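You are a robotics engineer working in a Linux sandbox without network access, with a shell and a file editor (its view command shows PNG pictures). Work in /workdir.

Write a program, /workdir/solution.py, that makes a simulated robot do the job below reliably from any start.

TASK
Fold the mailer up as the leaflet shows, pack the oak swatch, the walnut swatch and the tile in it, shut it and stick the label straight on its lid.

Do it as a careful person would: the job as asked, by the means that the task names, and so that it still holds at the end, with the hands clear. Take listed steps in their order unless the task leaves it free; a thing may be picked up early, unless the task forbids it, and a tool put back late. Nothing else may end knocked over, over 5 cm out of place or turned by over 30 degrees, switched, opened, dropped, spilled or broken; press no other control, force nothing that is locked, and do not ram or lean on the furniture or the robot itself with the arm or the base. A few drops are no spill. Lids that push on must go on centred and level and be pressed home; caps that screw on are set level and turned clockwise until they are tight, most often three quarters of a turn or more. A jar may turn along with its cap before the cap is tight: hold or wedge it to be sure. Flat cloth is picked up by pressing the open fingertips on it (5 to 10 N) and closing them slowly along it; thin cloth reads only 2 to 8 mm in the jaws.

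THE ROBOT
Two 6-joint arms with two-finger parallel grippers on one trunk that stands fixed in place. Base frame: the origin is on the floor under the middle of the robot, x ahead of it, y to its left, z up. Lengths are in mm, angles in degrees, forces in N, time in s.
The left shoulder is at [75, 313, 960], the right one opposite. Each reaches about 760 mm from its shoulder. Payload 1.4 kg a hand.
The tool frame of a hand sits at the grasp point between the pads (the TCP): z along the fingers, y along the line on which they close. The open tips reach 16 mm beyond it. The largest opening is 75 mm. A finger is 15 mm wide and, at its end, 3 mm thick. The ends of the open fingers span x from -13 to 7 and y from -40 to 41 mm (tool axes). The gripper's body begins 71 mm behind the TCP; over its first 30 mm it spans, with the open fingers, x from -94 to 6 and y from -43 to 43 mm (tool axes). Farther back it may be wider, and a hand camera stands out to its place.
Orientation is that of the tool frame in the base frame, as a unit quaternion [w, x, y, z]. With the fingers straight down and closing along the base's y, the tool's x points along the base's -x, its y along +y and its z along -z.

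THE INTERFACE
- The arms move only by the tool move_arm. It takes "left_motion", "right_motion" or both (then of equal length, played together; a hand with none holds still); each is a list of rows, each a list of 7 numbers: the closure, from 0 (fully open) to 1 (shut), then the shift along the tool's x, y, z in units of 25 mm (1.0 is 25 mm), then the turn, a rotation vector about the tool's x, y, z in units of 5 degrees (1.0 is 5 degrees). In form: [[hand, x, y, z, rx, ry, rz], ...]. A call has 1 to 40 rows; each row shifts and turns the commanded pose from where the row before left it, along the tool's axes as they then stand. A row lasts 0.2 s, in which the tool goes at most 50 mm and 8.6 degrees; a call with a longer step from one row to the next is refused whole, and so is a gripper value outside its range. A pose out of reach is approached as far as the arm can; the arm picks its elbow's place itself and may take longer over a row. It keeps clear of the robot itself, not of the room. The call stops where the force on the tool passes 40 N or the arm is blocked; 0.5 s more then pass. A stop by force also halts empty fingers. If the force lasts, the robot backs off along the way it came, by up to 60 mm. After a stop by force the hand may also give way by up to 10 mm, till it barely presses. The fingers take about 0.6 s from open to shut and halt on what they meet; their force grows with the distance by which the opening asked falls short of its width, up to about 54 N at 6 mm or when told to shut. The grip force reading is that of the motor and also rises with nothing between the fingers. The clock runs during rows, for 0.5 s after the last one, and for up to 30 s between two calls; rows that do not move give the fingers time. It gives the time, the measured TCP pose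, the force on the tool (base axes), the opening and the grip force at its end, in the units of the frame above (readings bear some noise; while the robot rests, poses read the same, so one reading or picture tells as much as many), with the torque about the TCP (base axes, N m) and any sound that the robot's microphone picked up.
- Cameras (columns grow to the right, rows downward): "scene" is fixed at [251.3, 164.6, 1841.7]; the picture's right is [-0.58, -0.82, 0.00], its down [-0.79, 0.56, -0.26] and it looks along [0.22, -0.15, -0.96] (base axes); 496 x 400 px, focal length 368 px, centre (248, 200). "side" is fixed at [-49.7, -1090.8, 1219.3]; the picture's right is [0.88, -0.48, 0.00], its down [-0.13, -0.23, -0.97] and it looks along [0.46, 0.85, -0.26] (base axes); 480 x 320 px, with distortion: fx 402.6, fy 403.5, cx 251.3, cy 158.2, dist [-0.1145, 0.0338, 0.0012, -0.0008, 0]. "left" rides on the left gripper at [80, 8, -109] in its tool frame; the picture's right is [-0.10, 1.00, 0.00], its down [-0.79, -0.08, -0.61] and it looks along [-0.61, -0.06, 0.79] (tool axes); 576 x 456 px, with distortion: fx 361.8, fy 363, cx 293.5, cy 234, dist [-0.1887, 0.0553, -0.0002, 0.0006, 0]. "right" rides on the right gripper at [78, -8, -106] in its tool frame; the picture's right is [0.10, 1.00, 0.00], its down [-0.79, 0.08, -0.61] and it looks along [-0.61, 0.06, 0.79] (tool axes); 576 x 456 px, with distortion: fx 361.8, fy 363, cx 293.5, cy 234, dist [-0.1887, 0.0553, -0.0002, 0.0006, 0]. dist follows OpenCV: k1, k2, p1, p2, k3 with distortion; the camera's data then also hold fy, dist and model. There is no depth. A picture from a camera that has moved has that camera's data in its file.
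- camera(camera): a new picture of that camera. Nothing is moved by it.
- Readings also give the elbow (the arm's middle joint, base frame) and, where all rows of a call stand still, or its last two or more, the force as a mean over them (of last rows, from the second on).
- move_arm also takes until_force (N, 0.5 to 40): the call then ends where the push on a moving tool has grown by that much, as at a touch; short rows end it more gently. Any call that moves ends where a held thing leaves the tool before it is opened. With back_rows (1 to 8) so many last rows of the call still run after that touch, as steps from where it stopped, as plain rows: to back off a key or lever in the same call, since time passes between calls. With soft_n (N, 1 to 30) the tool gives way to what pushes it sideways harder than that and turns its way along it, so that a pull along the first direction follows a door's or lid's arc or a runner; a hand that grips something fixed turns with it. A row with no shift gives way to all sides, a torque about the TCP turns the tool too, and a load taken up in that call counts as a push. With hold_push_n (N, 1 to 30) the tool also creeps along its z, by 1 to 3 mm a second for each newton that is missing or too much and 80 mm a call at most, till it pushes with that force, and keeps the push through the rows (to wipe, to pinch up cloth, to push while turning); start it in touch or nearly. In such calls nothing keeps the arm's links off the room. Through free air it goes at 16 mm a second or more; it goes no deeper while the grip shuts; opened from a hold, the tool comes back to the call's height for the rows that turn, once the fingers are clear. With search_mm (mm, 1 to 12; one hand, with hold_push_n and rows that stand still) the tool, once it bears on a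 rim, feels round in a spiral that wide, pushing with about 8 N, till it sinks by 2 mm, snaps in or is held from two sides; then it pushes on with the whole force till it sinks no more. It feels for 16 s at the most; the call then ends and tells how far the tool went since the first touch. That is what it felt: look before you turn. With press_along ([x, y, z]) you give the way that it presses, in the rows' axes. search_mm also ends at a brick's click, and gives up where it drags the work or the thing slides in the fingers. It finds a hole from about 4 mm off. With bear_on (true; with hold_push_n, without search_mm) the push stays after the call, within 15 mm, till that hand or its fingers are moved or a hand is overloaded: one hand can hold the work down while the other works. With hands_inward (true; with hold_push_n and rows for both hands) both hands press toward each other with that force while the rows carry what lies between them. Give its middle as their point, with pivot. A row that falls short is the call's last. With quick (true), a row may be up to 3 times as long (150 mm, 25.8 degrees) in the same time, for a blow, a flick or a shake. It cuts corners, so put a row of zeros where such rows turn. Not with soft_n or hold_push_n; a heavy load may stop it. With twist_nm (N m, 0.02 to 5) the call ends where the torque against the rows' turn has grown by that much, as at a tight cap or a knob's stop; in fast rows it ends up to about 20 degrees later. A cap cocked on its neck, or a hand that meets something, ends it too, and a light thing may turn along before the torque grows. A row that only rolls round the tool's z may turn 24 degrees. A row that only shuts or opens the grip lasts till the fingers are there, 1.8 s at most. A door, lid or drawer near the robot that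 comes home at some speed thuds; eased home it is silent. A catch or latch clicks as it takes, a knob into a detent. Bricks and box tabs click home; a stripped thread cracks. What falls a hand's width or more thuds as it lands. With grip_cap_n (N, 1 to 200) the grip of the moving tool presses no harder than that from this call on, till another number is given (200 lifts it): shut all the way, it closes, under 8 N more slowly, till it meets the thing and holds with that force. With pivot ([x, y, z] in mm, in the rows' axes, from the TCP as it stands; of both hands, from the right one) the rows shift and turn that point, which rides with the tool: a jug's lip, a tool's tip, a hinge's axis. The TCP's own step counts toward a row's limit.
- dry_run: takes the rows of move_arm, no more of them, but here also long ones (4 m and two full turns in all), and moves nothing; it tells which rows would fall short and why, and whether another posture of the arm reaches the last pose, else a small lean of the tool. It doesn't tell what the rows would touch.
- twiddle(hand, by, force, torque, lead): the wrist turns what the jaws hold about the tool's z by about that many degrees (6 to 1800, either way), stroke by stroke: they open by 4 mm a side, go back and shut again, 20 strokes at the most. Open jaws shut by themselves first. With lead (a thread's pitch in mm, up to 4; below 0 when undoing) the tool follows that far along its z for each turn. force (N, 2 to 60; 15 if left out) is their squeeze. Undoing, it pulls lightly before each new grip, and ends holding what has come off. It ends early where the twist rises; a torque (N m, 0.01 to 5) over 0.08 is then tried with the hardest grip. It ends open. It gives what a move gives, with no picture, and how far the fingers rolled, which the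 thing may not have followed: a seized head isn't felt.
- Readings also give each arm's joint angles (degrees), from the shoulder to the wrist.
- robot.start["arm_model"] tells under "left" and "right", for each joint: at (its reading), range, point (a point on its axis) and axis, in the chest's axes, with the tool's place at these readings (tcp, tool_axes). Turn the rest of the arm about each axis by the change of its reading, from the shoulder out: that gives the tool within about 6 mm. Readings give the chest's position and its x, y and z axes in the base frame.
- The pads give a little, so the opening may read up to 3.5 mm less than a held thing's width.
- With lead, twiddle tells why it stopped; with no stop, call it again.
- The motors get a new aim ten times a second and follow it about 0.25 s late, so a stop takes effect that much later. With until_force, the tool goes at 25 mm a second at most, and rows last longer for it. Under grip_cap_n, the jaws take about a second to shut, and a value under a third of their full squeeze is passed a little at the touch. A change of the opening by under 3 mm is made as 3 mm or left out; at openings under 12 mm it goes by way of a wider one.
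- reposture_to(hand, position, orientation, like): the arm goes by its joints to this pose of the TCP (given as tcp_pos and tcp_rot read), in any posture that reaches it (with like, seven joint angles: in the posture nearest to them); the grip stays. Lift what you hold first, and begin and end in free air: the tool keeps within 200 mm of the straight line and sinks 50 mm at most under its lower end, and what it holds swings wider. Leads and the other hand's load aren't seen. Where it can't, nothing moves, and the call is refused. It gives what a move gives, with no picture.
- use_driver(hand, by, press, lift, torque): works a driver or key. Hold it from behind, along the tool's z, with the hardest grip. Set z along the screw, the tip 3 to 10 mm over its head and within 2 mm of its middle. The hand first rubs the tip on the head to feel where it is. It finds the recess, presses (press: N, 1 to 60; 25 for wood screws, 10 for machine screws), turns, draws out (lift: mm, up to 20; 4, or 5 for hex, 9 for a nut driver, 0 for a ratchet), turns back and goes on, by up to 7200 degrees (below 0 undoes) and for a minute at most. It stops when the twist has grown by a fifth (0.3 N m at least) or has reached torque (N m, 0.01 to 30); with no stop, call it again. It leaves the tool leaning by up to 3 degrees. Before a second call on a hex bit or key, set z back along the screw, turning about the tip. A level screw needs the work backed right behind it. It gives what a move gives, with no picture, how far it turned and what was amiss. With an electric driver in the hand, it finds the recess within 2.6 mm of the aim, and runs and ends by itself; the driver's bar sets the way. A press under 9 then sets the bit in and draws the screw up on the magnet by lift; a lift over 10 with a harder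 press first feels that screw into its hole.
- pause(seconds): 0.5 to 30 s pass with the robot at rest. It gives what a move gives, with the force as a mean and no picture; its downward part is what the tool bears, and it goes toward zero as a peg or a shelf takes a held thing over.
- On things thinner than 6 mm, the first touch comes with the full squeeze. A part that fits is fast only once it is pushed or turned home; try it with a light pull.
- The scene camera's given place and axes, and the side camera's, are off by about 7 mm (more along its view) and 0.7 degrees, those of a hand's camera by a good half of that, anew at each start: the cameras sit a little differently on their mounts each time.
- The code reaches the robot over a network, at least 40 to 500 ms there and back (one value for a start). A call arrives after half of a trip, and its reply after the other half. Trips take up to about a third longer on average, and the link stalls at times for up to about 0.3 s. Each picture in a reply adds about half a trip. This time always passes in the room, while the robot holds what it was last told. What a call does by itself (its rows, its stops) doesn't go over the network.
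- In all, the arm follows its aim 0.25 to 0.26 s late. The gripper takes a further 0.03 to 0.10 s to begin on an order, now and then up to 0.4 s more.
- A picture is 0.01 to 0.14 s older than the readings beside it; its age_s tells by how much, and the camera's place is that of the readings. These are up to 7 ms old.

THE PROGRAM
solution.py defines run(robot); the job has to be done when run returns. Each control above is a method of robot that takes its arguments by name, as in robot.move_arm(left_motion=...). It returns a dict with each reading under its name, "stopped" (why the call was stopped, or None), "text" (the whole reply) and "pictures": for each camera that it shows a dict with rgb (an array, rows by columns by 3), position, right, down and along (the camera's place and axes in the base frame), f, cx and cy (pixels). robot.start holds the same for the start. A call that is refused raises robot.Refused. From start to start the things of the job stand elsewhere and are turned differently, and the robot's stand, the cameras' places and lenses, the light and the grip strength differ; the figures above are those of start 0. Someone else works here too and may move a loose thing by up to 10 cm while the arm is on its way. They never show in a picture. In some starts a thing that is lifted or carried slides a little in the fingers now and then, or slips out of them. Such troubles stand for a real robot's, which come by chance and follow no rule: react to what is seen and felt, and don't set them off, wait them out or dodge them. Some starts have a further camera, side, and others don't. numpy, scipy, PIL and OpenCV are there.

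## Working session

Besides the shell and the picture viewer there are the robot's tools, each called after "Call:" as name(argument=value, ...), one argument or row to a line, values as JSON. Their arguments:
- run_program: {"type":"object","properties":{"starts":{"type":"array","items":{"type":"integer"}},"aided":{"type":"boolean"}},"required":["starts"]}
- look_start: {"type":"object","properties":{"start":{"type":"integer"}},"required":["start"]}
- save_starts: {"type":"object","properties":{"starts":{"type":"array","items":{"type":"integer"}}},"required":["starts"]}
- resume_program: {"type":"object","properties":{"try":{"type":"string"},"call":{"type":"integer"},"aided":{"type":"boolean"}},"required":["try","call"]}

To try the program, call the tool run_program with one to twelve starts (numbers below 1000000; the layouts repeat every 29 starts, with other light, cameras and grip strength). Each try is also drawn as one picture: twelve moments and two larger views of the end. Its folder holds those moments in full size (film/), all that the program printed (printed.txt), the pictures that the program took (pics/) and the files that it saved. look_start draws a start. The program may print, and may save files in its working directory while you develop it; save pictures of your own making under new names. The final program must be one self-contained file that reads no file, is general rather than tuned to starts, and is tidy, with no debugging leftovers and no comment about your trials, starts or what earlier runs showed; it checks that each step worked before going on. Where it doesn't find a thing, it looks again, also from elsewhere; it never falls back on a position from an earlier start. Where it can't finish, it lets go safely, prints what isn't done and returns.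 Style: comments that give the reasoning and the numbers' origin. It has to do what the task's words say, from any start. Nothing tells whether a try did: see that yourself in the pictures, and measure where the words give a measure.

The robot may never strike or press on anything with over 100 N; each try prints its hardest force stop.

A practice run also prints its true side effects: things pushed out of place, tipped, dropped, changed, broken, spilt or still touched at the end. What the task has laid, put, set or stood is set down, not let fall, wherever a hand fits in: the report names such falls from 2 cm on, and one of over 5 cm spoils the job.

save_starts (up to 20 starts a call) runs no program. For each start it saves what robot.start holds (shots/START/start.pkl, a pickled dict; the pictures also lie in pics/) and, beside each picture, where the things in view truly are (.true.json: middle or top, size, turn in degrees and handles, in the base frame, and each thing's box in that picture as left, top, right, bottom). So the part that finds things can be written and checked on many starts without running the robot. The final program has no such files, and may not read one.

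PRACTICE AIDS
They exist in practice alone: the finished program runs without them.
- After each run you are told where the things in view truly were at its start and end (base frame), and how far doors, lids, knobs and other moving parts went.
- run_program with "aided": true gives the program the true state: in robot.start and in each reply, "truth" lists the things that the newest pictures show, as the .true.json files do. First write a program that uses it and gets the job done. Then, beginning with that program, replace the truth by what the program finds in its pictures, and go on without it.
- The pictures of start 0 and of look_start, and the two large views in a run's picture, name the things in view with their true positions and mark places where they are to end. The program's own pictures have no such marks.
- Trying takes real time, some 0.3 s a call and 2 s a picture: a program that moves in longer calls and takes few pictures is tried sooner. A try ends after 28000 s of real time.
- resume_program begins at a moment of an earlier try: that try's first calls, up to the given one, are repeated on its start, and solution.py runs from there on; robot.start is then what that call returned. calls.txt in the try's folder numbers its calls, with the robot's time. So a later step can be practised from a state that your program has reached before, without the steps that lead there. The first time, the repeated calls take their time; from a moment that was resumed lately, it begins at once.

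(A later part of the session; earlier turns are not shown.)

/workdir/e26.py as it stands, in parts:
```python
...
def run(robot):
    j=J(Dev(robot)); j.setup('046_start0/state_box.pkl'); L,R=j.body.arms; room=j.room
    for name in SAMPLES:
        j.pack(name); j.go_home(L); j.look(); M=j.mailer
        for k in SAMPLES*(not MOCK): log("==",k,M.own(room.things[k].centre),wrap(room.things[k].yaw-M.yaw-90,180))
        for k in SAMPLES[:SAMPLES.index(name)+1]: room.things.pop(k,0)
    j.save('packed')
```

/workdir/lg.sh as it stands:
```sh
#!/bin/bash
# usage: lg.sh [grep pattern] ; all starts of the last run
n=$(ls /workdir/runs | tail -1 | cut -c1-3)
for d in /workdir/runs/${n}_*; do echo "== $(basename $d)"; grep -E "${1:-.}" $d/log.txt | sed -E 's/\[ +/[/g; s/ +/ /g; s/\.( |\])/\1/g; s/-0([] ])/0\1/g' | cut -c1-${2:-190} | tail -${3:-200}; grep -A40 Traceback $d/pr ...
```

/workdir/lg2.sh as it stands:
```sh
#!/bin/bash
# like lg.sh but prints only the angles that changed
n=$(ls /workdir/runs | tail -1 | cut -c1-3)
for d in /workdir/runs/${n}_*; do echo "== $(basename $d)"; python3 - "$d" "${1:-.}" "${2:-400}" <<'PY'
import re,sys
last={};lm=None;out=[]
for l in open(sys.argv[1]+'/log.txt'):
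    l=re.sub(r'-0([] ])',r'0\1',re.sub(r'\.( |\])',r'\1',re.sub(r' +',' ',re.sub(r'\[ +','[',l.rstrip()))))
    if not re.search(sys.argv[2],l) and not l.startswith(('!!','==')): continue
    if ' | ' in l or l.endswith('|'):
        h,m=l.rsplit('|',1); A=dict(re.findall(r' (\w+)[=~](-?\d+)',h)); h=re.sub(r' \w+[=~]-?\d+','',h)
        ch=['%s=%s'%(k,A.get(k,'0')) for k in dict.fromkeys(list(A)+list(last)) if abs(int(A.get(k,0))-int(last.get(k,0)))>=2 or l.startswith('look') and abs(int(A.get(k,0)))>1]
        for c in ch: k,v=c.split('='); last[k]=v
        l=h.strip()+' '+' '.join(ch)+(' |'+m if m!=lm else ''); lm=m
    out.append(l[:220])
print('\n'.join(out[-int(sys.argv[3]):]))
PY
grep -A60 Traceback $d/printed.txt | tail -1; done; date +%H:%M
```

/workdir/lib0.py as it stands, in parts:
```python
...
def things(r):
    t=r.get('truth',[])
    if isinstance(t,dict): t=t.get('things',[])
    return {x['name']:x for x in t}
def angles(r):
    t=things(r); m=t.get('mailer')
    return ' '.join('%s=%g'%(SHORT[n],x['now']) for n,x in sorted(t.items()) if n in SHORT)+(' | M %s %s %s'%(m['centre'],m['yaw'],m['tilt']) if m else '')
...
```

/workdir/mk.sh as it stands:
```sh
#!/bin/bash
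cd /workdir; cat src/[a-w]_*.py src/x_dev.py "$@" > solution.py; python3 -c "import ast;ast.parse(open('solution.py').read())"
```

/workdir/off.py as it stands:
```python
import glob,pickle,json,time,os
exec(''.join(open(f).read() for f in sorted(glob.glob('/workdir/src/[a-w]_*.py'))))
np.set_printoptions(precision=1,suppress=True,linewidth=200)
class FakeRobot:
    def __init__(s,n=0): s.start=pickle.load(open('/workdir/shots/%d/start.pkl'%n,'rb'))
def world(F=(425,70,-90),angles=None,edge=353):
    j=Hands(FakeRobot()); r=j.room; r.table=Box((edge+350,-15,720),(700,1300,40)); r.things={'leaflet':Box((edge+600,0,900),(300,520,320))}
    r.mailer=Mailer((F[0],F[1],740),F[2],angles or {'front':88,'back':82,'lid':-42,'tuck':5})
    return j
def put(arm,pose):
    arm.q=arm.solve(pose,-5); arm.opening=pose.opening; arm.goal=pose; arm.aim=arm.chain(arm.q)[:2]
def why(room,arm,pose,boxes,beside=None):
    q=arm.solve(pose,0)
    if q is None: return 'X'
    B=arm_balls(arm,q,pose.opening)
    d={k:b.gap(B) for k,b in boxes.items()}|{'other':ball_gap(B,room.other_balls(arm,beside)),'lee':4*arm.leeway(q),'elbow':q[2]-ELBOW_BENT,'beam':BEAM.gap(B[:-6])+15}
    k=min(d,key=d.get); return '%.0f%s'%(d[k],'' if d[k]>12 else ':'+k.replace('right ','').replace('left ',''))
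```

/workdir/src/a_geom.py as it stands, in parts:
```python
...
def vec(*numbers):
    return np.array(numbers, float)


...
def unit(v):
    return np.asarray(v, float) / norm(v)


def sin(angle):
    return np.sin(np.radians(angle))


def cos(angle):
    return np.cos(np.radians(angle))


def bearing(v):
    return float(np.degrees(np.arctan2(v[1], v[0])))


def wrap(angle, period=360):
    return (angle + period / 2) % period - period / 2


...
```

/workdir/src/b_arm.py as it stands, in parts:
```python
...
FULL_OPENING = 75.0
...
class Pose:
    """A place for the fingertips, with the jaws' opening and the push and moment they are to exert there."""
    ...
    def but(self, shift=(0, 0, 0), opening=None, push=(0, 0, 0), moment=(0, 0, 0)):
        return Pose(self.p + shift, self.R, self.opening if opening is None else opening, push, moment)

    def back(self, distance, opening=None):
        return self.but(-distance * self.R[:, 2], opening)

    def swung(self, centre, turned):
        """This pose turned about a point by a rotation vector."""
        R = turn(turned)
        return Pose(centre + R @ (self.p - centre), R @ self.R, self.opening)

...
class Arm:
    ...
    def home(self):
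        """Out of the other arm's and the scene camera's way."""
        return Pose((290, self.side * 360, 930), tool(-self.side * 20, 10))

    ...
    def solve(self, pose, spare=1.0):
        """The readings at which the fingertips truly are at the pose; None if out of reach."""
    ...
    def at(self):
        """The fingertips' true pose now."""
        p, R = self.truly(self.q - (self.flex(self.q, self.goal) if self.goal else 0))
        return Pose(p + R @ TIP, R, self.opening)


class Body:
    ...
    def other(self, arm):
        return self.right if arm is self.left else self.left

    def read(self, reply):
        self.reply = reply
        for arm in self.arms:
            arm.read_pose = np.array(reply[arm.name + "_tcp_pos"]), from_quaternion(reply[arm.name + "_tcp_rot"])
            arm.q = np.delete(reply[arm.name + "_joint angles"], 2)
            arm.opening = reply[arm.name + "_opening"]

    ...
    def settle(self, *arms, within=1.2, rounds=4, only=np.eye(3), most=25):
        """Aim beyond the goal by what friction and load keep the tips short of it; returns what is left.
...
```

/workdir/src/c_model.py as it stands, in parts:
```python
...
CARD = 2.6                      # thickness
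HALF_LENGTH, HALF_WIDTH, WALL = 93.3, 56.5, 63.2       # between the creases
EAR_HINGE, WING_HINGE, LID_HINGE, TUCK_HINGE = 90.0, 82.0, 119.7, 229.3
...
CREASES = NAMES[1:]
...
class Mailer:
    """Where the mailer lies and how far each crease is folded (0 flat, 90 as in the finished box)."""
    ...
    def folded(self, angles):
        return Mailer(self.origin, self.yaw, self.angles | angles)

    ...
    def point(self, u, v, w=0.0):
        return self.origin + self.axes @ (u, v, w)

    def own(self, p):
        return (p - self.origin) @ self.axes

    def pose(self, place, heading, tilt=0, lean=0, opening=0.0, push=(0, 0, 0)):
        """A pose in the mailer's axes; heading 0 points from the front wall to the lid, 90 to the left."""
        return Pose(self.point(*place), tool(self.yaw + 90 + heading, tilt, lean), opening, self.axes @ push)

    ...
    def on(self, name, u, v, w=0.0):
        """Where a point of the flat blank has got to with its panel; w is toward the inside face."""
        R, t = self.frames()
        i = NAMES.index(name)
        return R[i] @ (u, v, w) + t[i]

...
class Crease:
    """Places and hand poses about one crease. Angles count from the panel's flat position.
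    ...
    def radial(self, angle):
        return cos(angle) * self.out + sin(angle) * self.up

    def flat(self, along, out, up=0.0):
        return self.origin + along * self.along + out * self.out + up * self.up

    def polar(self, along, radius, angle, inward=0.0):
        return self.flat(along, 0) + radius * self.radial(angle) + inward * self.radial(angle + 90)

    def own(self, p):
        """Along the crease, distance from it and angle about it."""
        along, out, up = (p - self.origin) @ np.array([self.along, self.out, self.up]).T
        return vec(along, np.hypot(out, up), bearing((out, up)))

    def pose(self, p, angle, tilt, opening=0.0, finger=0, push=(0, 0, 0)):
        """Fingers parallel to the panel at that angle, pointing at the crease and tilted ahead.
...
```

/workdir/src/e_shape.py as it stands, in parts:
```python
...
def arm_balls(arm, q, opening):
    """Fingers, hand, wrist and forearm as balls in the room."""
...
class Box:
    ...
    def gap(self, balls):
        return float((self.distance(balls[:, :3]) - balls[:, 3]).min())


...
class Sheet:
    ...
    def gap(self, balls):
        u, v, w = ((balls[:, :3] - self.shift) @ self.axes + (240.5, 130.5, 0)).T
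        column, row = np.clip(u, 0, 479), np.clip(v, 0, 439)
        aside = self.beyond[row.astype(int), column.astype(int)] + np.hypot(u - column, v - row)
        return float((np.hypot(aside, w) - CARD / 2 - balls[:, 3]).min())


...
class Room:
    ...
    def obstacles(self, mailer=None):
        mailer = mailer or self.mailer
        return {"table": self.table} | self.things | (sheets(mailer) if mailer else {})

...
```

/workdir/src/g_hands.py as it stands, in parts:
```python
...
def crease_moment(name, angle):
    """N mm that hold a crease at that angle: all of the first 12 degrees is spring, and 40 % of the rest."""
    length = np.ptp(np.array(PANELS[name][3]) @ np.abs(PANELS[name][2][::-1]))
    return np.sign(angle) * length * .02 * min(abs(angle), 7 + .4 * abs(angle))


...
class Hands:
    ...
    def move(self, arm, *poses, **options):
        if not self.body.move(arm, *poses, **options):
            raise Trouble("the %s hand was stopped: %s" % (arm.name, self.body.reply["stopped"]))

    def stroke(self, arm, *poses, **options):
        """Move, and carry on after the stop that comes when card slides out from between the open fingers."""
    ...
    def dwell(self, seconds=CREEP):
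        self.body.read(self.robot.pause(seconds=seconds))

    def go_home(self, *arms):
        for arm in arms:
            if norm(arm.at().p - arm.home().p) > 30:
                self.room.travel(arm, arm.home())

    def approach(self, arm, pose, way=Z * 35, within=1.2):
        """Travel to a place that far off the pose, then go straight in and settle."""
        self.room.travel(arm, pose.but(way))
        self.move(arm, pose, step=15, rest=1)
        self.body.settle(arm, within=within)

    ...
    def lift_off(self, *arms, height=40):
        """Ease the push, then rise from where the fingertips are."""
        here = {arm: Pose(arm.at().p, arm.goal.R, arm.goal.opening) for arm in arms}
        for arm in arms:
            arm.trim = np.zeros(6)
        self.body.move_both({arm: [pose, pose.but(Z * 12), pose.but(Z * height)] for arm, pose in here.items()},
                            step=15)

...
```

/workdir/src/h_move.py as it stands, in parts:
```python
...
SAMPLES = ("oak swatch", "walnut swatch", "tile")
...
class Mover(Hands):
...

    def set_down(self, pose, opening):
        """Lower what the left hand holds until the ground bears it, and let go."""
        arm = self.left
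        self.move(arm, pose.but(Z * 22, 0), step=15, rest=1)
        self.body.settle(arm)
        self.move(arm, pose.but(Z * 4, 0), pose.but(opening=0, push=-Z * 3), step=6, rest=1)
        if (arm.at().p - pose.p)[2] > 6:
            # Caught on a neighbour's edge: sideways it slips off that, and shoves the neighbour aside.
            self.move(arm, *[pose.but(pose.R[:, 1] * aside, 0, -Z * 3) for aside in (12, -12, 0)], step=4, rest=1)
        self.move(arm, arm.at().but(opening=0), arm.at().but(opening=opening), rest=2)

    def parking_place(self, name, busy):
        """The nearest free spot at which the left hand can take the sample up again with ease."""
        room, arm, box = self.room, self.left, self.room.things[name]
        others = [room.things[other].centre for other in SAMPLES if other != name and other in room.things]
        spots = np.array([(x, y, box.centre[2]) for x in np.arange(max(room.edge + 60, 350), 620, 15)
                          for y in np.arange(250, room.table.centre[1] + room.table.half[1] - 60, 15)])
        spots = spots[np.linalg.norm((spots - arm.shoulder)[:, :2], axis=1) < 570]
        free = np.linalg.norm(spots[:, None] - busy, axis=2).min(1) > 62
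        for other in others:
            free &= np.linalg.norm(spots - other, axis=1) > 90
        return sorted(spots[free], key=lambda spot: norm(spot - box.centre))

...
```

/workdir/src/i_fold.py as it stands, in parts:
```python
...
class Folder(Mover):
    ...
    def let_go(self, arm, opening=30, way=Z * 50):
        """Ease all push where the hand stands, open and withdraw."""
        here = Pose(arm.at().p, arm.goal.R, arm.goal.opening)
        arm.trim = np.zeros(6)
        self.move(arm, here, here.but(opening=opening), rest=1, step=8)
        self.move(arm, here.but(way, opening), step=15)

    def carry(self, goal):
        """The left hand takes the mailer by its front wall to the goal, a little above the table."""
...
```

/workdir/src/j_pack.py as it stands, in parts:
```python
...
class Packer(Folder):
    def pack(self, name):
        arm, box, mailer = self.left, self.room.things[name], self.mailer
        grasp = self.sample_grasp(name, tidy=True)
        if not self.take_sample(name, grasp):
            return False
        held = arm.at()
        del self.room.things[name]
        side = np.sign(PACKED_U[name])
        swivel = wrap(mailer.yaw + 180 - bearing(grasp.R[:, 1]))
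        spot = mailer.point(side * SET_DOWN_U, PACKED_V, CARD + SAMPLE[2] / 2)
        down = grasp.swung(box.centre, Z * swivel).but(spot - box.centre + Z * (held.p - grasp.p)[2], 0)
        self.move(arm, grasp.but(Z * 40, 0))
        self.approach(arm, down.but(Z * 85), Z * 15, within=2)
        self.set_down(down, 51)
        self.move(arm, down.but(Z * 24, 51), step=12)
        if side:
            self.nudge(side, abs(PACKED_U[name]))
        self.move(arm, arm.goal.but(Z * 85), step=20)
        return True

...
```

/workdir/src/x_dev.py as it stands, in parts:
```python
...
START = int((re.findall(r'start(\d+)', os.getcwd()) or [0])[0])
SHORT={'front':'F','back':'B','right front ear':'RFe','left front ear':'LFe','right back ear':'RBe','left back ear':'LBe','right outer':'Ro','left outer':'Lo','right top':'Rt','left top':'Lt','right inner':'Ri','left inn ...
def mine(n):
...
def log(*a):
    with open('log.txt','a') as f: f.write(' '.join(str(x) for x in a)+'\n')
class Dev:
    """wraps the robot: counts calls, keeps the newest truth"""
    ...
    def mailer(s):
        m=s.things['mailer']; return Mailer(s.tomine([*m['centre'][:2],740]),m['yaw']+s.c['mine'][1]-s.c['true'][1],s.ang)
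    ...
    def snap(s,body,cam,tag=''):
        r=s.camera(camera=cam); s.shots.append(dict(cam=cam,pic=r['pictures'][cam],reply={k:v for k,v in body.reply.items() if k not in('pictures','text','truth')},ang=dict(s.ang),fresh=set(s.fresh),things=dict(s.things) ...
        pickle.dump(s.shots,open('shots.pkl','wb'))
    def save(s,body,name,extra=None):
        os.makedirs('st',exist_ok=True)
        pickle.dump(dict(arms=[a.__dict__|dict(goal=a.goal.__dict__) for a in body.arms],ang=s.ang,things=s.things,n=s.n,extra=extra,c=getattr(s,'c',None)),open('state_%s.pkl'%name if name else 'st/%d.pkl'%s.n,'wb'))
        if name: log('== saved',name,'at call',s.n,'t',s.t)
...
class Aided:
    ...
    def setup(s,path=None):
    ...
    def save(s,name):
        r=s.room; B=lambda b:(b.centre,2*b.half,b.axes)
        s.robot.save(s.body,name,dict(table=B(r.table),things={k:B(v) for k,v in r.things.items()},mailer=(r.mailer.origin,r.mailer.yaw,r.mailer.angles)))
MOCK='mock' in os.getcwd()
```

Call:
resume_program(
  try="046_start0",
  call=315,
  aided=true,
)

```text
start 0: the program ran to its end; ended at 691 s after 79 calls; force stops 0; side effects: none; picture: runs/048_start0/film.png
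truly, at the start (base frame, mm): mailer middle [438.0, -3.0, 741.0], turned -88.0 degrees; oak swatch middle [640.0, 194.0, 748.0], turned 129.0 degrees; mailer inside top [442.0, -2.0, 743.0], turned -88.0 degrees; walnut swatch middle [683.0, 360.0, 748.0], turned 10.0 degrees; tile middle [446.0, 298.0, 748.0], turned 61.0 degrees; label middle [642.0, -330.0, 815.0], turned -105.0 degrees; mailer front wall middle [350.0, -5.0, 741.0], turned to -0.0 degrees (shut 90.0, open 0.0); mailer right front ear middle [355.0, -120.0, 741.0], turned to -0.0 degrees (shut 90.0, open 0.0); mailer left front ear middle [348.0, 110.0, 741.0], turned to -0.0 degrees (shut 90.0, open 0.0); mailer right outer wall middle [442.0, -127.0, 741.0], turned to -0.0 degrees (shut 90.0, open 0.0); mailer right wall top middle [443.0, -162.0, 741.0], turned to 0.0 degrees (shut 90.0, open 0.0); mailer right inner wall middle [444.0, -197.0, 741.0], turned to 0.0 degrees (shut 90.0, open 0.0); mailer left outer wall middle [434.0, 122.0, 741.0], turned to -0.0 degrees (shut 90.0, open 0.0); mailer back wall middle [526.0, 0.0, 741.0], turned to -0.0 degrees (shut 90.0, open 0.0); mailer right back ear middle [528.0, -115.0, 741.0], turned to 0.0 degrees (shut 90.0, open 0.0); mailer left wall top middle [433.0, 157.0, 741.0], turned to 0.0 degrees (shut 90.0, open 0.0)
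truly, at the end (base frame, mm): mailer middle [420.0, 75.0, 741.0], turned -89.0 degrees; oak swatch middle [420.0, 133.0, 751.0], turned 180.0 degrees; mailer inside top [424.0, 75.0, 743.0], turned -89.0 degrees; walnut swatch middle [425.0, 23.0, 751.0], turned 4.0 degrees; tile middle [420.0, 78.0, 751.0], turned 1.0 degrees; label middle [642.0, -330.0, 815.0], turned -105.0 degrees; mailer left wall top middle [418.0, 165.0, 804.0], turned to 92.8 degrees (shut 90.0, open 0.0); mailer left outer wall middle [418.0, 168.0, 773.0], turned to 89.6 degrees (shut 90.0, open 0.0); mailer left inner wall middle [418.0, 161.0, 773.0], turned to 86.6 degrees (shut 90.0, open 0.0); mailer left lid wing middle [511.0, 182.0, 845.0], turned to 0.3 degrees (shut 90.0, open 0.0); mailer front wall middle [364.0, 74.0, 773.0], turned to 90.6 degrees (shut 90.0, open 0.0); mailer lid middle [513.0, 77.0, 845.0], turned to -43.7 degrees (shut 90.0, open 0.0); mailer back wall middle [476.0, 76.0, 773.0], turned to 90.5 degrees (shut 90.0, open 0.0); mailer right wall top middle [422.0, -15.0, 805.0], turned to 84.7 degrees (shut 90.0, open 0.0); mailer right outer wall middle [422.0, -19.0, 773.0], turned to 89.6 degrees (shut 90.0, open 0.0); mailer tuck flap middle [566.0, 78.0, 908.0], turned to 9.4 degrees (shut 90.0, open 0.0)
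truly, parts that move: mailer front wall turns from 90 (shut) to 0 (open) degrees: -0 at the start, -0 to 90.8 on the way, 90.6 at the end; mailer right front ear turns from 90 (shut) to 0 (open) degrees: -0 at the start, -0 to -0 on the way, -0 at the end; mailer left front ear turns from 90 (shut) to 0 (open) degrees: -0 at the start, -0 to -0 on the way, -0 at the end; mailer right outer wall turns from 90 (shut) to 0 (open) degrees: -0 at the start, -0 to 89.6 on the way, 89.6 at the end; mailer right wall top turns from 90 (shut) to 0 (open) degrees: 0 at the start, 0 to 84.7 on the way, 84.7 at the end; mailer right inner wall turns from 90 (shut) to 0 (open) degrees: 0 at the start, 0 to 94.6 on the way, 94.6 at the end; mailer left outer wall turns from 90 (shut) to 0 (open) degrees: -0 at the start, -0 to 89.6 on the way, 89.6 at the end; mailer back wall turns from 90 (shut) to 0 (open) degrees: -0 at the start, -0 to 90.6 on the way, 90.5 at the end
```

```bash
cd /workdir && ./lg2.sh 'set_down|nudge'
```

```text
== 048_start0
#327 set_down l [-17 6 33] e[1 1 2] F[-1 0 0] o44 F=91 B=91 RFe=90 LFe=90 RBe=90 LBe=90 Ro=90 Lo=90 Rt=85 Lt=93 Ri=95 Li=86 lid=-44 tuck=9 | 420 75 741 y-89 t0
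#332 set_down l [-20 1 9] e[-2 -4 0] F[0 0 4] o44 
#333 set_down l [-20 0 8] e[-1 -1 -1] F[1 1 0] o51 
#335 nudge l [17 1 13] e[1 1 4] F[0 0 1] o0 
#337 nudge l [-20 -1 5] e[2 -1 -4] F[0 1 -1] o0 
#338 nudge l [-22 0 6] e[2 0 -3] F[1 1 1] o0 
#340 nudge l [-12 0 15] e[-3 0 3] F[-2 -2 1] o0 
== oak swatch [-51 -0.1 11 ] 0.5918712987656534
== walnut swatch [-280.4 267.9 8 ] 9.591871298765653
== tile [-342.3 98 8 ] 12.591871298765653
#356 set_down l [20 6 37] e[2 1 2] F[-3 -2 1] o44 
#358 set_down l [15 3 13] e[-3 -2 0] F[-1 -2 4] o44 
#359 set_down l [15 3 13] e[0 0 0] F[0 -1 0] o51 
#361 nudge l [-16 1 10] e[1 1 1] F[1 0 1] o0 
#363 nudge l [19 0 7] e[-3 0 -2] F[-2 0 0] o0 
#364 nudge l [22 1 8] e[-2 1 -1] F[-1 -2 0] o0 
#367 nudge l [10 -2 8] e[1 -2 -4] F[4 4 -1] o0 
== oak swatch [-51 -0.1 11 ] 0.5918712987656534
== walnut swatch [49.1 3.1 11 ] 1.5918712987656534
== tile [-342.3 98 8 ] 12.591871298765653
#385 set_down l [1 6 35] e[1 1 5] F[0 0 0] o44 
#389 set_down l [-2 2 8] e[-2 -3 0] F[-2 -1 3] o44 
#390 set_down l [-1 2 8] e[1 1 1] F[0 0 -1] o51 
== oak swatch [-58 1 11] -0.4081287012343182
== walnut swatch [52.1 4.1 11 ] 3.5918712987656534
== tile [-3 0.1 11 ] 0.5918712987656534
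== saved packed at call 394 t 691.0
02:01
```

```bash
cd /workdir && cat > t.py <<'E'
from off import *
BOX={k:90 for k in CREASES if not any(w in k for w in('lid','tuck','wing'))}
def wing(M,s,a,lid,tilt,d=40,r=66):
    along=vec(s*cos(a),-sin(a),0)
    p=M.pose(vec(s*82,56.5,64.5+r)+d*along,bearing(along)+90,tilt)
    return p.swung(M.point(0,56.5,64.5),lid*M.axes[:,0])
for y in (75,30,0):
  for lid in (0,15):
    for tilt in (30,40):
      out=[]
      for s in (-1,1):
        j=world((420,y,-90),BOX|{'lid':lid}); arm=j.left if s<0 else j.right; put(j.body.other(arm),j.body.other(arm).home())
        row=[]
        for a in (0,45,90,130,155):
            M=j.mailer.folded({arm.name+' wing':a}); B={k:v for k,v in j.room.obstacles(M).items() if k!=arm.name+' wing'}
            P=wing(M,s,a,lid,tilt); t=B.pop('tuck'); l=B.pop('lid'); q=arm.solve(P,0)
            row.append(why(j.room,arm,P,B)+('' if q is None else '(t%.0f l%.0f)'%(t.gap(arm_balls(arm,q,2)),l.gap(arm_balls(arm,q,2)))))
        out.append(' '.join(row))
      print(y,lid,tilt,' || '.join(out))
print('tuck')
for y in (75,0):
  for arm_name,facing in (('left',1),('left',-1),('right',1),('right',-1)):
    row=[]
    for lid,phi in ((0,0),(-10,30),(-25,70),(-40,110),(-50,140),(-55,150),(-30,90),(0,85)):
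        j=world((420,y,-90),BOX|{'lid':lid,'tuck':phi,'left wing':90,'right wing':90}); arm=getattr(j,arm_name); put(j.body.other(arm),j.body.other(arm).home())
        C=Crease(j.mailer,'tuck',facing); P=C.pose(C.polar(-facing*35,28,phi),phi,10)
        B={k:v for k,v in j.room.obstacles().items() if k!='tuck'}
        row.append(why(j.room,arm,P,B))
    print(y,arm_name,facing,row)
E
python3 t.py
```

```text
75 0 30 53(t4 l25) 64(t2 l25) 61(t-0 l25) 63(t-10 l11) 40(t-13 l1) || 41(t4 l25) 64(t1 l25) 56(t-0 l25) 14(t-10 l11) X
75 0 40 54(t22 l34) 63(t20 l33) 60(t9 l33) 67(t-1 l18) 38(t-12 l4) || 50(t22 l34) 63(t20 l33) 60(t9 l33) 17(t-1 l18) X
75 15 30 67(t4 l25) 54(t2 l25) 47(t-0 l25) 59(t-10 l11) 58(t-13 l1) || 67(t4 l25) 54(t1 l25) 47(t-0 l25) 47(t-10 l11) X
75 15 40 67(t22 l34) 52(t20 l33) 47(t9 l33) 58(t-1 l18) 32(t-12 l4) || 67(t22 l34) 52(t20 l33) 47(t9 l33) 45(t-1 l18) X
30 0 30 51(t4 l25) 64(t1 l25) 61(t-0 l25) 53(t-10 l11) 26(t-13 l1) || 47(t4 l25) 64(t1 l25) 61(t-0 l25) 35(t-10 l11) X
30 0 40 55(t22 l34) 63(t20 l33) 60(t9 l33) 57(t-1 l18) X || 54(t22 l34) 63(t20 l33) 60(t9 l33) 38(t-1 l18) X
30 15 30 67(t4 l25) 54(t1 l25) 47(t-0 l25) 59(t-10 l11) 38(t-13 l1) || 67(t4 l25) 54(t1 l25) 47(t-0 l25) 59(t-10 l11) 9:lee(t-13 l1)
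30 15 40 67(t22 l34) 52(t20 l33) 47(t9 l33) 58(t-1 l18) 4:lee(t-12 l4) || 67(t22 l34) 52(t20 l33) 47(t9 l33) 58(t-1 l18) X
0 0 30 50(t4 l25) 64(t1 l25) 61(t-0 l25) 45(t-10 l11) X || 50(t4 l25) 64(t1 l25) 61(t-0 l25) 45(t-10 l11) X
0 0 40 55(t22 l34) 63(t20 l33) 60(t9 l33) 49(t-1 l18) X || 55(t22 l34) 63(t20 l33) 60(t9 l33) 49(t-1 l18) X
0 15 30 67(t4 l25) 54(t1 l25) 47(t-0 l25) 59(t-10 l11) 23(t-13 l1) || 67(t4 l25) 54(t1 l25) 47(t-0 l25) 59(t-10 l11) 23(t-13 l1)
0 15 40 67(t22 l34) 52(t20 l33) 47(t9 l33) 58(t-1 l18) X || 67(t22 l34) 52(t20 l33) 47(t9 l33) 58(t-1 l18) X
tuck
75 left 1 ['X', '28', '27', '24', 'X', 'X', '27', '19']
75 left -1 ['X', 'X', 'X', '24', '3:lee', 'X', '5:lee', '27']
75 right 1 ['X', 'X', 'X', 'X', '14', '7:front', 'X', '27']
75 right -1 ['X', 'X', '27', '24', '14', '7:front', '27', '27']
0 left 1 ['X', '28', '27', '24', '14', 'X', '27', '27']
0 left -1 ['X', 'X', 'X', '7:lee', '14', 'X', 'X', '27']
0 right 1 ['X', 'X', 'X', '7:lee', '14', 'X', 'X', '27']
0 right -1 ['X', '28', '27', '24', '14', 'X', '27', '27']
```

```bash
cd /workdir && python3 - <<'E'
p='src/h_move.py'; s=open(p).read()
old=s[s.index("    def set_down(self"):s.index("    def parking_place")]
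new='''    def set_down(self, pose, opening, push=3):
        """Lower what the left hand holds until the ground bears it, and let go."""
        arm = self.left
        self.move(arm, pose.but(Z * 22, 0), step=15, rest=1)
        self.body.settle(arm)
        self.move(arm, pose.but(Z * 4, 0), pose.but(opening=0, push=-Z * push), step=6, rest=1)
        if (arm.at().p - pose.p)[2] > 6:
            # Caught on a neighbour's edge: sideways it slips off that, and shoves the neighbour aside.
            self.move(arm, *[pose.but(pose.R[:, 1] * aside, 0, -Z * 3) for aside in (12, -12, 0)], step=4, rest=1)
        self.move(arm, arm.goal.but(), arm.goal.but(opening=opening), rest=2)

'''
s=s.replace(old,new); open(p,'w').write(s)
p='src/j_pack.py'; s=open(p).read()
s=s.replace('-52.0','-51.0').replace(' 52.0',' 51.0')
s=s.replace('''        self.set_down(down, 51)
        self.move(arm, down.but(Z * 24, 51), step=12)
''','''        # Between its neighbours there is room for the very tips only: they stay 4 mm higher.
        self.set_down(down.but(Z * 4 * (not side)), 49, 3 * abs(side))
        self.move(arm, down.but(Z * 26, 49), step=12)
''')
open(p,'w').write(s)
E
cat > src/k_shut.py <<'E'

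# ---------------------------------------------------------------- shutting


class Shutter(Packer):
    """The leaflet's steps 6 and 7."""

    def fold_wing(self, arm, to):
        """Pinch the wing from above, draw the lid upright by it and turn the hand about the wing's crease."""
        mailer, s, name = self.mailer, -arm.side, arm.name + " wing"
        hinge = Crease(mailer, "lid")

        def holding(angle, lid, opening=0.0, effort=0.0):
            along = vec(s * cos(angle), -sin(angle), 0)
            pose = mailer.pose(vec(s * WING_HINGE, HALF_WIDTH, WALL + 67) + 41 * along, bearing(along) + 90, 33, 0,
                               opening).swung(hinge.origin, lid * hinge.axis)
            # A push toward the lid's hinge keeps the box from turning along.
            push = 4 * effort * unit(hinge.flat(hinge.own(pose.p)[0], 0) - pose.p)
            return pose.but(push=push, moment=-s * hinge.radial(lid) * effort * crease_moment(name, angle))

        def straddling(lid, opening):
            return Pose(holding(first, lid).p, holding(first, max(lid, -8)).R, opening)

        first, lid = mailer.angles[name], mailer.angles["lid"]
        start = straddling(lid, 40 - min(lid, 0) * .45)
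        self.approach(arm, start, -start.R[:, 2] * 42, within=2)
        self.stroke(arm, *[straddling(lid * t, start.opening * t + 10 * (1 - t)) for t in (.7, .4, 0) if lid < 0], holding(first, max(lid, 0)),
                    step=8, rest=2)
        self.move(arm, *[holding(angle, angle / 10, 0, 1) for angle in np.linspace(first + 10, to, 12)], step=8, rest=1)
        self.body.settle(arm, within=1.5, rounds=2, only=[np.cross(hinge.along, hinge.radial(15)), hinge.along])
        self.dwell()
        self.move(arm, *[holding(angle, angle / 10) for angle in np.linspace(to - 10, 90, 5)], step=8, rest=1)
        self.let_go(arm, 24, -arm.goal.R[:, 2] * 45)

    def fold_tuck(self, to):
        """Pinch the tuck flap at its free edge and turn it over, while the lid leans back to make way."""
        mailer, arm = self.mailer, self.left

        def holding(angle, lid, opening=0.0, effort=0.0):
            crease = Crease(mailer.folded({"lid": lid}), "tuck")
            pose = crease.pose(crease.polar(-32, 26, angle), angle, 10, opening)
            moment = effort * crease_moment("tuck", angle)
            push = (effort * crease_moment("lid", lid) - moment) / (TUCK_HINGE - LID_HINGE) * crease.up
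            return pose.but(push=push - 2 * effort * crease.out,
                            moment=moment * crease.axis + np.cross(crease.flat(-32, 0) - pose.p, push))

        first, lid = mailer.angles["tuck"], mailer.angles["lid"]
        start = holding(first, lid, 44)
        start = Pose(start.p, holding(max(first, 18 - lid), lid).R, 44)
        self.approach(arm, start, -start.R[:, 2] * 45, within=2)
        self.move(arm, start.but(opening=0), rest=2)
        begin = max(first, 18 - lid)
        self.move(arm, *[holding(begin + (to - begin) * t, lid + (86 - to - lid) * t, 0, 1) for t in np.linspace(.1, 1, 12)],
                  step=8, rest=1)
        self.body.settle(arm, within=2, rounds=2)
        self.dwell()
        self.move(arm, *[holding(angle, 86 - angle) for angle in np.linspace(to - 10, 80, 6)], step=10, rest=1)
        self.let_go(arm, 24, -arm.goal.R[:, 2] * 50)

    def shut_lid(self):
        """The rear finger pushes the lid down; the front finger holds the tuck flap in till it is behind the wall."""
        mailer, arm = self.mailer, self.left
        hinge = Crease(mailer, "lid")

        def pushing(lid, radius, lean=0, behind=0.0):
            return hinge.pose(hinge.polar(0, radius, lid, -CARD / 2 - behind), lean, 15, FULL_OPENING, -1)

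        def tucking(lid, tuck, depth=30):
            tip = mailer.folded({"lid": lid, "tuck": tuck}).on("tuck", 0, TUCK_HINGE + depth, -CARD / 2)
            inward = hinge.radial(lid + 90)
            opening = ((tip - hinge.origin) @ inward + CARD / 2) / cos(lid - 20)
            return hinge.pose(tip, 20, 15, opening, 1)

        lid = mailer.angles["lid"]
        self.approach(arm, pushing(lid, 95, 5, 8), Z * 45, within=2)
        self.stroke(arm, *[pushing(angle, 92, angle / 2) for angle in np.linspace(max(lid, 10), 40, 4)], step=8, rest=1)
        self.look()
        self.stroke(arm, tucking(44, 100, 36), tucking(48, 114, 32), step=5, rest=2)
        self.body.settle(arm, within=1.5, rounds=2)
        self.look()
        self.stroke(arm, tucking(54, 116), tucking(59, 115), step=4, rest=1)
        self.body.settle(arm, within=1.5, rounds=2)
        self.look()
        self.stroke(arm, tucking(64, 112, 28), tucking(68, 108, 26), step=4, rest=1)
        self.look()
        self.stroke(arm, pushing(70, 75), step=6, rest=1)
        self.look()
        self.stroke(arm, pushing(80, 85), pushing(90, 92), step=6, rest=1)
        self.look()
        self.move(arm, arm.goal.but(push=-Z * 8), rest=2)
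        self.look()
        self.dwell()
        self.lift_off(arm, height=70)
E
cat > e27.py <<'E'
class J(Aided,Shutter): pass
def run(robot):
    j=J(Dev(robot)); j.setup('046_start0/state_box.pkl'); L,R=j.body.arms; room=j.room
    j.carry(Mailer((420,0,j.mailer.origin[2]),-90)); j.go_home(L); j.look()
    for name in SAMPLES:
        j.pack(name); j.go_home(L); j.look(); M=j.mailer
        for k in SAMPLES*(not MOCK and name=='tile'): log("==",k,M.own(room.things[k].centre),wrap(room.things[k].yaw-M.yaw-90,180))
        for k in SAMPLES[:SAMPLES.index(name)+1]: room.things.pop(k,0)
    j.save('packed')
    look=j.look
    def look2(*a,**k):
        look(*a,**k)
        for n in SAMPLES: room.things.pop(n,0)
    j.look=look2
    for arm in (L,R):
        j.fold_wing(arm,152); room.mailer=j.mailer.folded({arm.name+' wing':90,'lid':5}); j.go_home(arm); j.look(); j.save('wing_'+arm.name)
    j.fold_tuck(140); room.mailer=j.mailer.folded({'tuck':80,'lid':3}); j.go_home(L); j.look(); j.save('tuck')
    j.look=lambda:None if MOCK else j.robot.snap(j.body,'scene')
    j.shut_lid(); room.mailer=j.mailer.folded({'lid':90}); j.go_home(L); look2(); j.dwell(); look2(); j.save('shut')
E
./mk.sh e27.py && python3 mock.py runs/046_start0/state_box.pkl
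```

```text
#365 pack l [  0.   5. 120.] e[0. 0. 0.] F[-1.  0. -1.] o49 F~91 B~91 RFe~90 LFe~90 RBe~90 LBe~90 Ro~90 Lo~90 Rt~85 Lt~93 Ri~95 Li~86 lid~-44 tuck~9 | 420 75 741 y-89 t0
== saved packed at call 366 t 96.49999999999999
  File "/workdir/solution.py", line 1638, in run
    j.fold_wing(arm,152); room.mailer=j.mailer.folded({arm.name+' wing':90,'lid':5}); j.go_home(arm); j.look(); j.save('wing_'+arm.name)
  File "/workdir/solution.py", line 1447, in fold_wing
    self.approach(arm, start, -start.R[:, 2] * 42, within=2)
  File "/workdir/solution.py", line 987, in approach
    self.room.travel(arm, pose.but(way))
  File "/workdir/solution.py", line 916, in travel
    raise Trouble("no free way for the %s hand" % arm.name)
<run_path>.Trouble: no free way for the left hand
```

```bash
cd /workdir && cat > t.py <<'E'
from off import *
BOX={k:90 for k in CREASES if not any(w in k for w in('lid','tuck','wing'))}
def wing(M,s,a,lid,tilt,d=41,r=66,o=0):
    along=vec(s*cos(a),-sin(a),0)
    p=M.pose(vec(s*82,56.5,64.5+r)+d*along,bearing(along)+90,tilt,0,o)
    return p.swung(M.point(0,56.5,64.5),lid*M.axes[:,0])
for x in (420,400):
 for tilt in (33,45):
  for lean in (0,-8,-16):
   for o in (44,60):
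    j=world((x,0,-90),BOX|{'lid':-44,'tuck':9}); arm=j.left; put(j.right,j.right.home()); M=j.mailer; B=j.room.obstacles()
    P=Pose(wing(M,-1,0,-44,tilt).p,wing(M,-1,0,lean,tilt).R,o)
    print(x,tilt,lean,o,[why(j.room,arm,P.back(b),B) for b in (0,15,30,42,60)])
E
python3 t.py
```

```text
420 33 0 44 ['3:wing', '5:wing', '13', '23', '26']
420 33 0 60 ['10:wing', '12', '19', '27', '26']
420 33 -8 44 ['5:wing', '7:elbow', 'X', 'X', 'X']
420 33 -8 60 ['12:elbow', '7:elbow', 'X', 'X', 'X']
420 33 -16 44 ['X', 'X', 'X', 'X', 'X']
420 33 -16 60 ['X', 'X', 'X', 'X', 'X']
420 45 0 44 ['5:wing', '6:wing', '13', '23', '33']
420 45 0 60 ['11:wing', '13', '19', '27', '33']
420 45 -8 44 ['6:wing', '8:wing', '13', '13', 'X']
420 45 -8 60 ['14', '16', '16', '13', 'X']
420 45 -16 44 ['X', 'X', 'X', 'X', 'X']
420 45 -16 60 ['X', 'X', 'X', 'X', 'X']
400 33 0 44 ['3:wing', '5:wing', '13', '23', '36']
400 33 0 60 ['10:wing', '12', '19', '27', '36']
400 33 -8 44 ['5:wing', '7:wing', '14', '17', '2:lee']
400 33 -8 60 ['13', '15', '20', '17', '2:lee']
400 33 -16 44 ['X', 'X', 'X', 'X', 'X']
400 33 -16 60 ['X', 'X', 'X', 'X', 'X']
400 45 0 44 ['5:wing', '6:wing', '13', '23', '40']
400 45 0 60 ['11:wing', '13', '19', '27', '43']
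400 45 -8 44 ['6:wing', '8:wing', '13', '23', '23']
400 45 -8 60 ['14', '16', '20', '27', '23']
400 45 -16 44 ['9:wing', '5:lee', 'X', 'X', 'X']
400 45 -16 60 ['15', '5:lee', 'X', 'X', 'X']
```

```bash
cd /workdir && python3 - <<'E'
p='src/k_shut.py'; s=open(p).read()
s=s.replace('''bearing(along) + 90, 33, 0,
                               opening)''','''bearing(along) + 90,
                               40 - angle / 15, 0, opening)''')
s=s.replace("return Pose(holding(first, lid).p, holding(first, max(lid, -8)).R, opening)","return Pose(holding(first, lid).p + hinge.up * min(lid, 0) / 6, holding(first, max(lid, 0)).R, opening)")
open(p,'w').write(s)
E
./mk.sh e27.py && python3 mock.py runs/046_start0/state_box.pkl
```

```text
mock ok, t=185
```

Call:
resume_program(
  try="046_start0",
  call=315,
  aided=true,
)

```text
start 0: the program crashed; ended at 759 s after 110 calls; force stops 0; side effects: none; picture: runs/049_start0/film.png
truly, at the start (base frame, mm): mailer middle [438.0, -3.0, 741.0], turned -88.0 degrees; oak swatch middle [640.0, 194.0, 748.0], turned 129.0 degrees; mailer inside top [442.0, -2.0, 743.0], turned -88.0 degrees; walnut swatch middle [683.0, 360.0, 748.0], turned 10.0 degrees; tile middle [446.0, 298.0, 748.0], turned 61.0 degrees; label middle [642.0, -330.0, 815.0], turned -105.0 degrees; mailer front wall middle [350.0, -5.0, 741.0], turned to -0.0 degrees (shut 90.0, open 0.0); mailer right front ear middle [355.0, -120.0, 741.0], turned to -0.0 degrees (shut 90.0, open 0.0); mailer left front ear middle [348.0, 110.0, 741.0], turned to -0.0 degrees (shut 90.0, open 0.0); mailer right outer wall middle [442.0, -127.0, 741.0], turned to -0.0 degrees (shut 90.0, open 0.0); mailer right wall top middle [443.0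, -162.0, 741.0], turned to 0.0 degrees (shut 90.0, open 0.0); mailer right inner wall middle [444.0, -197.0, 741.0], turned to 0.0 degrees (shut 90.0, open 0.0); mailer left outer wall middle [434.0, 122.0, 741.0], turned to -0.0 degrees (shut 90.0, open 0.0); mailer back wall middle [526.0, 0.0, 741.0], turned to -0.0 degrees (shut 90.0, open 0.0); mailer right back ear middle [528.0, -115.0, 741.0], turned to 0.0 degrees (shut 90.0, open 0.0); mailer left wall top middle [433.0, 157.0, 741.0], turned to 0.0 degrees (shut 90.0, open 0.0)
truly, at the end (base frame, mm): mailer middle [570.0, 82.0, 741.0], turned 30.0 degrees; oak swatch middle [523.0, 57.0, 751.0], turned -59.0 degrees; mailer inside top [568.0, 85.0, 743.0], turned 30.0 degrees; walnut swatch middle [611.0, 117.0, 751.0], turned 122.0 degrees; tile middle [567.0, 86.0, 751.0], turned 121.0 degrees; label middle [642.0, -330.0, 815.0], turned -105.0 degrees; mailer tuck flap middle [524.0, 160.0, 937.0], turned to 9.5 degrees (shut 90.0, open 0.0); mailer left lid wing middle [442.0, 91.0, 857.0], turned to -2.8 degrees (shut 90.0, open 0.0); mailer lid middle [534.0, 143.0, 857.0], turned to -17.8 degrees (shut 90.0, open 0.0); mailer back wall middle [541.0, 130.0, 773.0], turned to 91.1 degrees (shut 90.0, open 0.0); mailer right lid wing middle [624.0, 197.0, 857.0], turned to -0.6 degrees (shut 90.0, open 0.0); mailer left wall top middle [492.0, 36.0, 804.0], turned to 92.3 degrees (shut 90.0, open 0.0); mailer left outer wall middle [489.0, 34.0, 773.0], turned to 89.6 degrees (shut 90.0, open 0.0); mailer left inner wall middle [495.0, 38.0, 773.0], turned to 87.0 degrees (shut 90.0, open 0.0); label feeder middle [688.0, -342.0, 777.0], turned -105.0 degrees
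truly, parts that move: mailer front wall turns from 90 (shut) to 0 (open) degrees: -0 at the start, -0 to 90.8 on the way, 90.2 at the end; mailer right front ear turns from 90 (shut) to 0 (open) degrees: -0 at the start, -0 to -0 on the way, -0 at the end; mailer left front ear turns from 90 (shut) to 0 (open) degrees: -0 at the start, -0 to -0 on the way, -0 at the end; mailer right outer wall turns from 90 (shut) to 0 (open) degrees: -0 at the start, -0 to 89.6 on the way, 89.6 at the end; mailer right wall top turns from 90 (shut) to 0 (open) degrees: 0 at the start, 0 to 84.7 on the way, 84.6 at the end; mailer right inner wall turns from 90 (shut) to 0 (open) degrees: 0 at the start, 0 to 94.7 on the way, 94.7 at the end; mailer left outer wall turns from 90 (shut) to 0 (open) degrees: -0 at the start, -0 to 89.6 on the way, 89.6 at the end; mailer back wall turns from 90 (shut) to 0 (open) degrees: -0 at the start, -0 to 91.2 on the way, 91.1 at the end
Traceback (most recent call last):
  File "solution.py", line 1638, in run
    j.fold_wing(arm,152); room.mailer=j.mailer.folded({arm.name+' wing':90,'lid':5}); j.go_home(arm); j.look(); j.save('wing_'+arm.name)
    ~~~~~~~~~~~^^^^^^^^^
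  File "solution.py", line 1447, in fold_wing
    self.approach(arm, start, -start.R[:, 2] * 42, within=2)
    ~~~~~~~~~~~~~^^^^^^^^^^^^^^^^^^^^^^^^^^^^^^^^^^^^^^^^^^^
  File "solution.py", line 987, in approach
    self.room.travel(arm, pose.but(way))
    ~~~~~~~~~~~~~~~~^^^^^^^^^^^^^^^^^^^^
  File "solution.py", line 916, in travel
    raise Trouble("no free way for the %s hand" % arm.name)
<run_path>.Trouble: no free way for the right hand
```

```bash
cd /workdir && ./lg2.sh 'look|fold_|shut|let_go|lift|approach' 75
```

```text
== 049_start0
#317 approach l [-51 -63 42] e[-1 -1 2] F[-1 -1 1] o40 F=91 B=91 RFe=90 LFe=90 RBe=90 LBe=90 Ro=90 Lo=90 Rt=85 Lt=93 Ri=95 Li=86 lid=-44 tuck=9 | 420 75 741 y-89 t0
#328 let_go l [-50 -58 42] e[-1 -1 0] F[-1 0 1] o30  | 409 9 741 y-89 t0
#329 let_go l [-50 -58 89] e[-1 -1 -4] F[-1 -2 -2] o30 
look F=90 B=90 RFe=90 LFe=90 RBe=90 LBe=90 Ro=90 Lo=90 Rt=85 Lt=93 Ri=95 Li=87 lid=-44 tuck=9
#333 approach l [-336 180 8] e[-2 -2 1] F[-1 -4 1] o66 
#340 approach l [-17 5 93] e[1 0 1] F[0 1 1] o44 
look F=90 B=90 RFe=90 LFe=90 RBe=90 LBe=90 Ro=90 Lo=90 Rt=85 Lt=93 Ri=95 Li=87 lid=-44 tuck=9
#362 approach l [-350 278 8] e[-4 -2 0] F[0 0 -1] o66 
#368 approach l [16 5 93] e[-2 0 2] F[2 2 1] o44 
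look F=90 B=90 RFe=90 LFe=90 RBe=90 LBe=90 Ro=90 Lo=90 Rt=85 Lt=93 Ri=95 Li=87 lid=-44 tuck=9
#388 approach l [-409 108 8] e[-1 -2 2] F[0 -1 2] o66 
#397 approach l [-1 1 90] e[-1 -4 -3] F[-2 -3 -1] o44 
look F=90 B=90 RFe=90 LFe=90 RBe=90 LBe=90 Ro=90 Lo=90 Rt=85 Lt=93 Ri=95 Li=87 lid=-44 tuck=9
== oak swatch [-52 2.9 11 ] 0.5918712987656534
== walnut swatch [53.1 8.1 11 ] 1.5918712987656534
== tile [1.1 5 11 ] 0.5918712987656534
== saved packed at call 412 t 720.8
#414 approach l [-124 111 114] e[-1 2 3] F[0 0 1] o59 
#416 fold_wing l [-124 55 135] e[-1 -2 5] F[-1 1 4] o4 lid=-9 Lw=-7 | 400 4 741 y-85 t0
#417 fold_wing l [-58 29 138] e[-13 8 15] F[-3 -3 8] o3 lid=-14 Lw=31 | 572 88 745 y30 t2
#421 fold_wing l [-72 -1 126] e[10 -6 2] F[3 2 2] o3 lid=-8 Lw=-27 | 572 82 756 y30 t9
#422 let_go l [-73 -1 125] e[-1 -1 0] F[-1 -1 0] o24 lid=-18 Lw=-3 | 570 82 741 y30 t0
#423 let_go l [-73 -30 156] e[-1 1 -3] F[1 1 0] o24 
look F=90 B=91 RFe=90 LFe=90 RBe=90 LBe=90 Ro=90 Lo=90 Rt=85 Lt=92 Ri=95 Li=87 lid=-18 tuck=10 Lw=-3
== saved wing_left at call 425 t 758.4
<run_path>.Trouble: no free way for the right hand
02:10
```

```bash
cd /workdir && ls runs/049_start0/film runs/049_start0/pics; tail -15 runs/049_start0/calls.txt | cut -c1-150; grep -n '^#41[3-9]\|^#42' runs/049_start0/log.txt | sed 's/ \+/ /g; s/F[=~]9.*Li[=~]8.//' | cut -c1-200
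```

```text
runs/049_start0/film:
00_573s.png
01_573s.png
02_597s.png
03_628s.png
04_639s.png
05_674s.png
06_674s.png
07_681s.png
08_718s.png
09_721s.png
10_758s.png
11_759s.png

runs/049_start0/pics:
371_scene.json
371_scene.png
387_scene.json
387_scene.png
417_scene.json
417_scene.png
444_scene.json
444_scene.png
471_scene.json
471_scene.png
484_scene.json
484_scene.png
411 720.8 s move_arm
412 720.9 s camera
413 723.8 s move_arm
414 725.2 s move_arm
415 726.2 s move_arm
416 734.1 s move_arm
417 739.7 s move_arm
418 740.7 s move_arm
419 741.7 s move_arm
420 749.3 s pause
421 752.1 s move_arm
422 753.8 s move_arm
423 755.2 s move_arm
424 758.4 s move_arm
425 758.5 s camera
71:#414 approach l [-124. 111. 114.] e[-1. 2. 3.] F[-0. 0. 1.] o59  lid=-44 tuck=9 | 409 9 741 y-89 t0
72:#415 settled l [-123. 109. 112.] e[ 0. -0. -0.] F[-1. -0. 0.] o59  lid=-44 tuck=9 | 409 9 741 y-89 t0
73:#416 fold_wing l [-124. 55. 135.] e[-1. -2. 5.] F[-1. 1. 4.] o4  lid=-9 tuck=10 Lw=-7 | 400 4 741 y-85 t0
74:#417 fold_wing l [-58. 29. 138.] e[-13. 8. 15.] F[-3. -3. 8.] o3  lid=-14 tuck=10 Lw=31 | 572 88 745 y30 t2
75:#419 settled l [-42. 16. 132.] e[ 4. -5. 9.] F[-1. -1. 6.] o3  lid=-11 tuck=10 Lw=32 | 571 87 757 y30 t10
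76:#421 fold_wing l [-72. -1. 126.] e[10. -6. 2.] F[3. 2. 2.] o3  lid=-8 tuck=10 Lw=-27 | 572 82 756 y30 t9
77:#422 let_go l [-73. -1. 125.] e[-1. -1. -0.] F[-1. -1. -0.] o24  lid=-18 tuck=10 Lw=-3 | 570 82 741 y30 t0
78:#423 let_go l [-73. -30. 156.] e[-1. 1. -3.] F[ 1. 1. -0.] o24  lid=-18 tuck=10 Lw=-3 | 570 82 741 y30 t0
```

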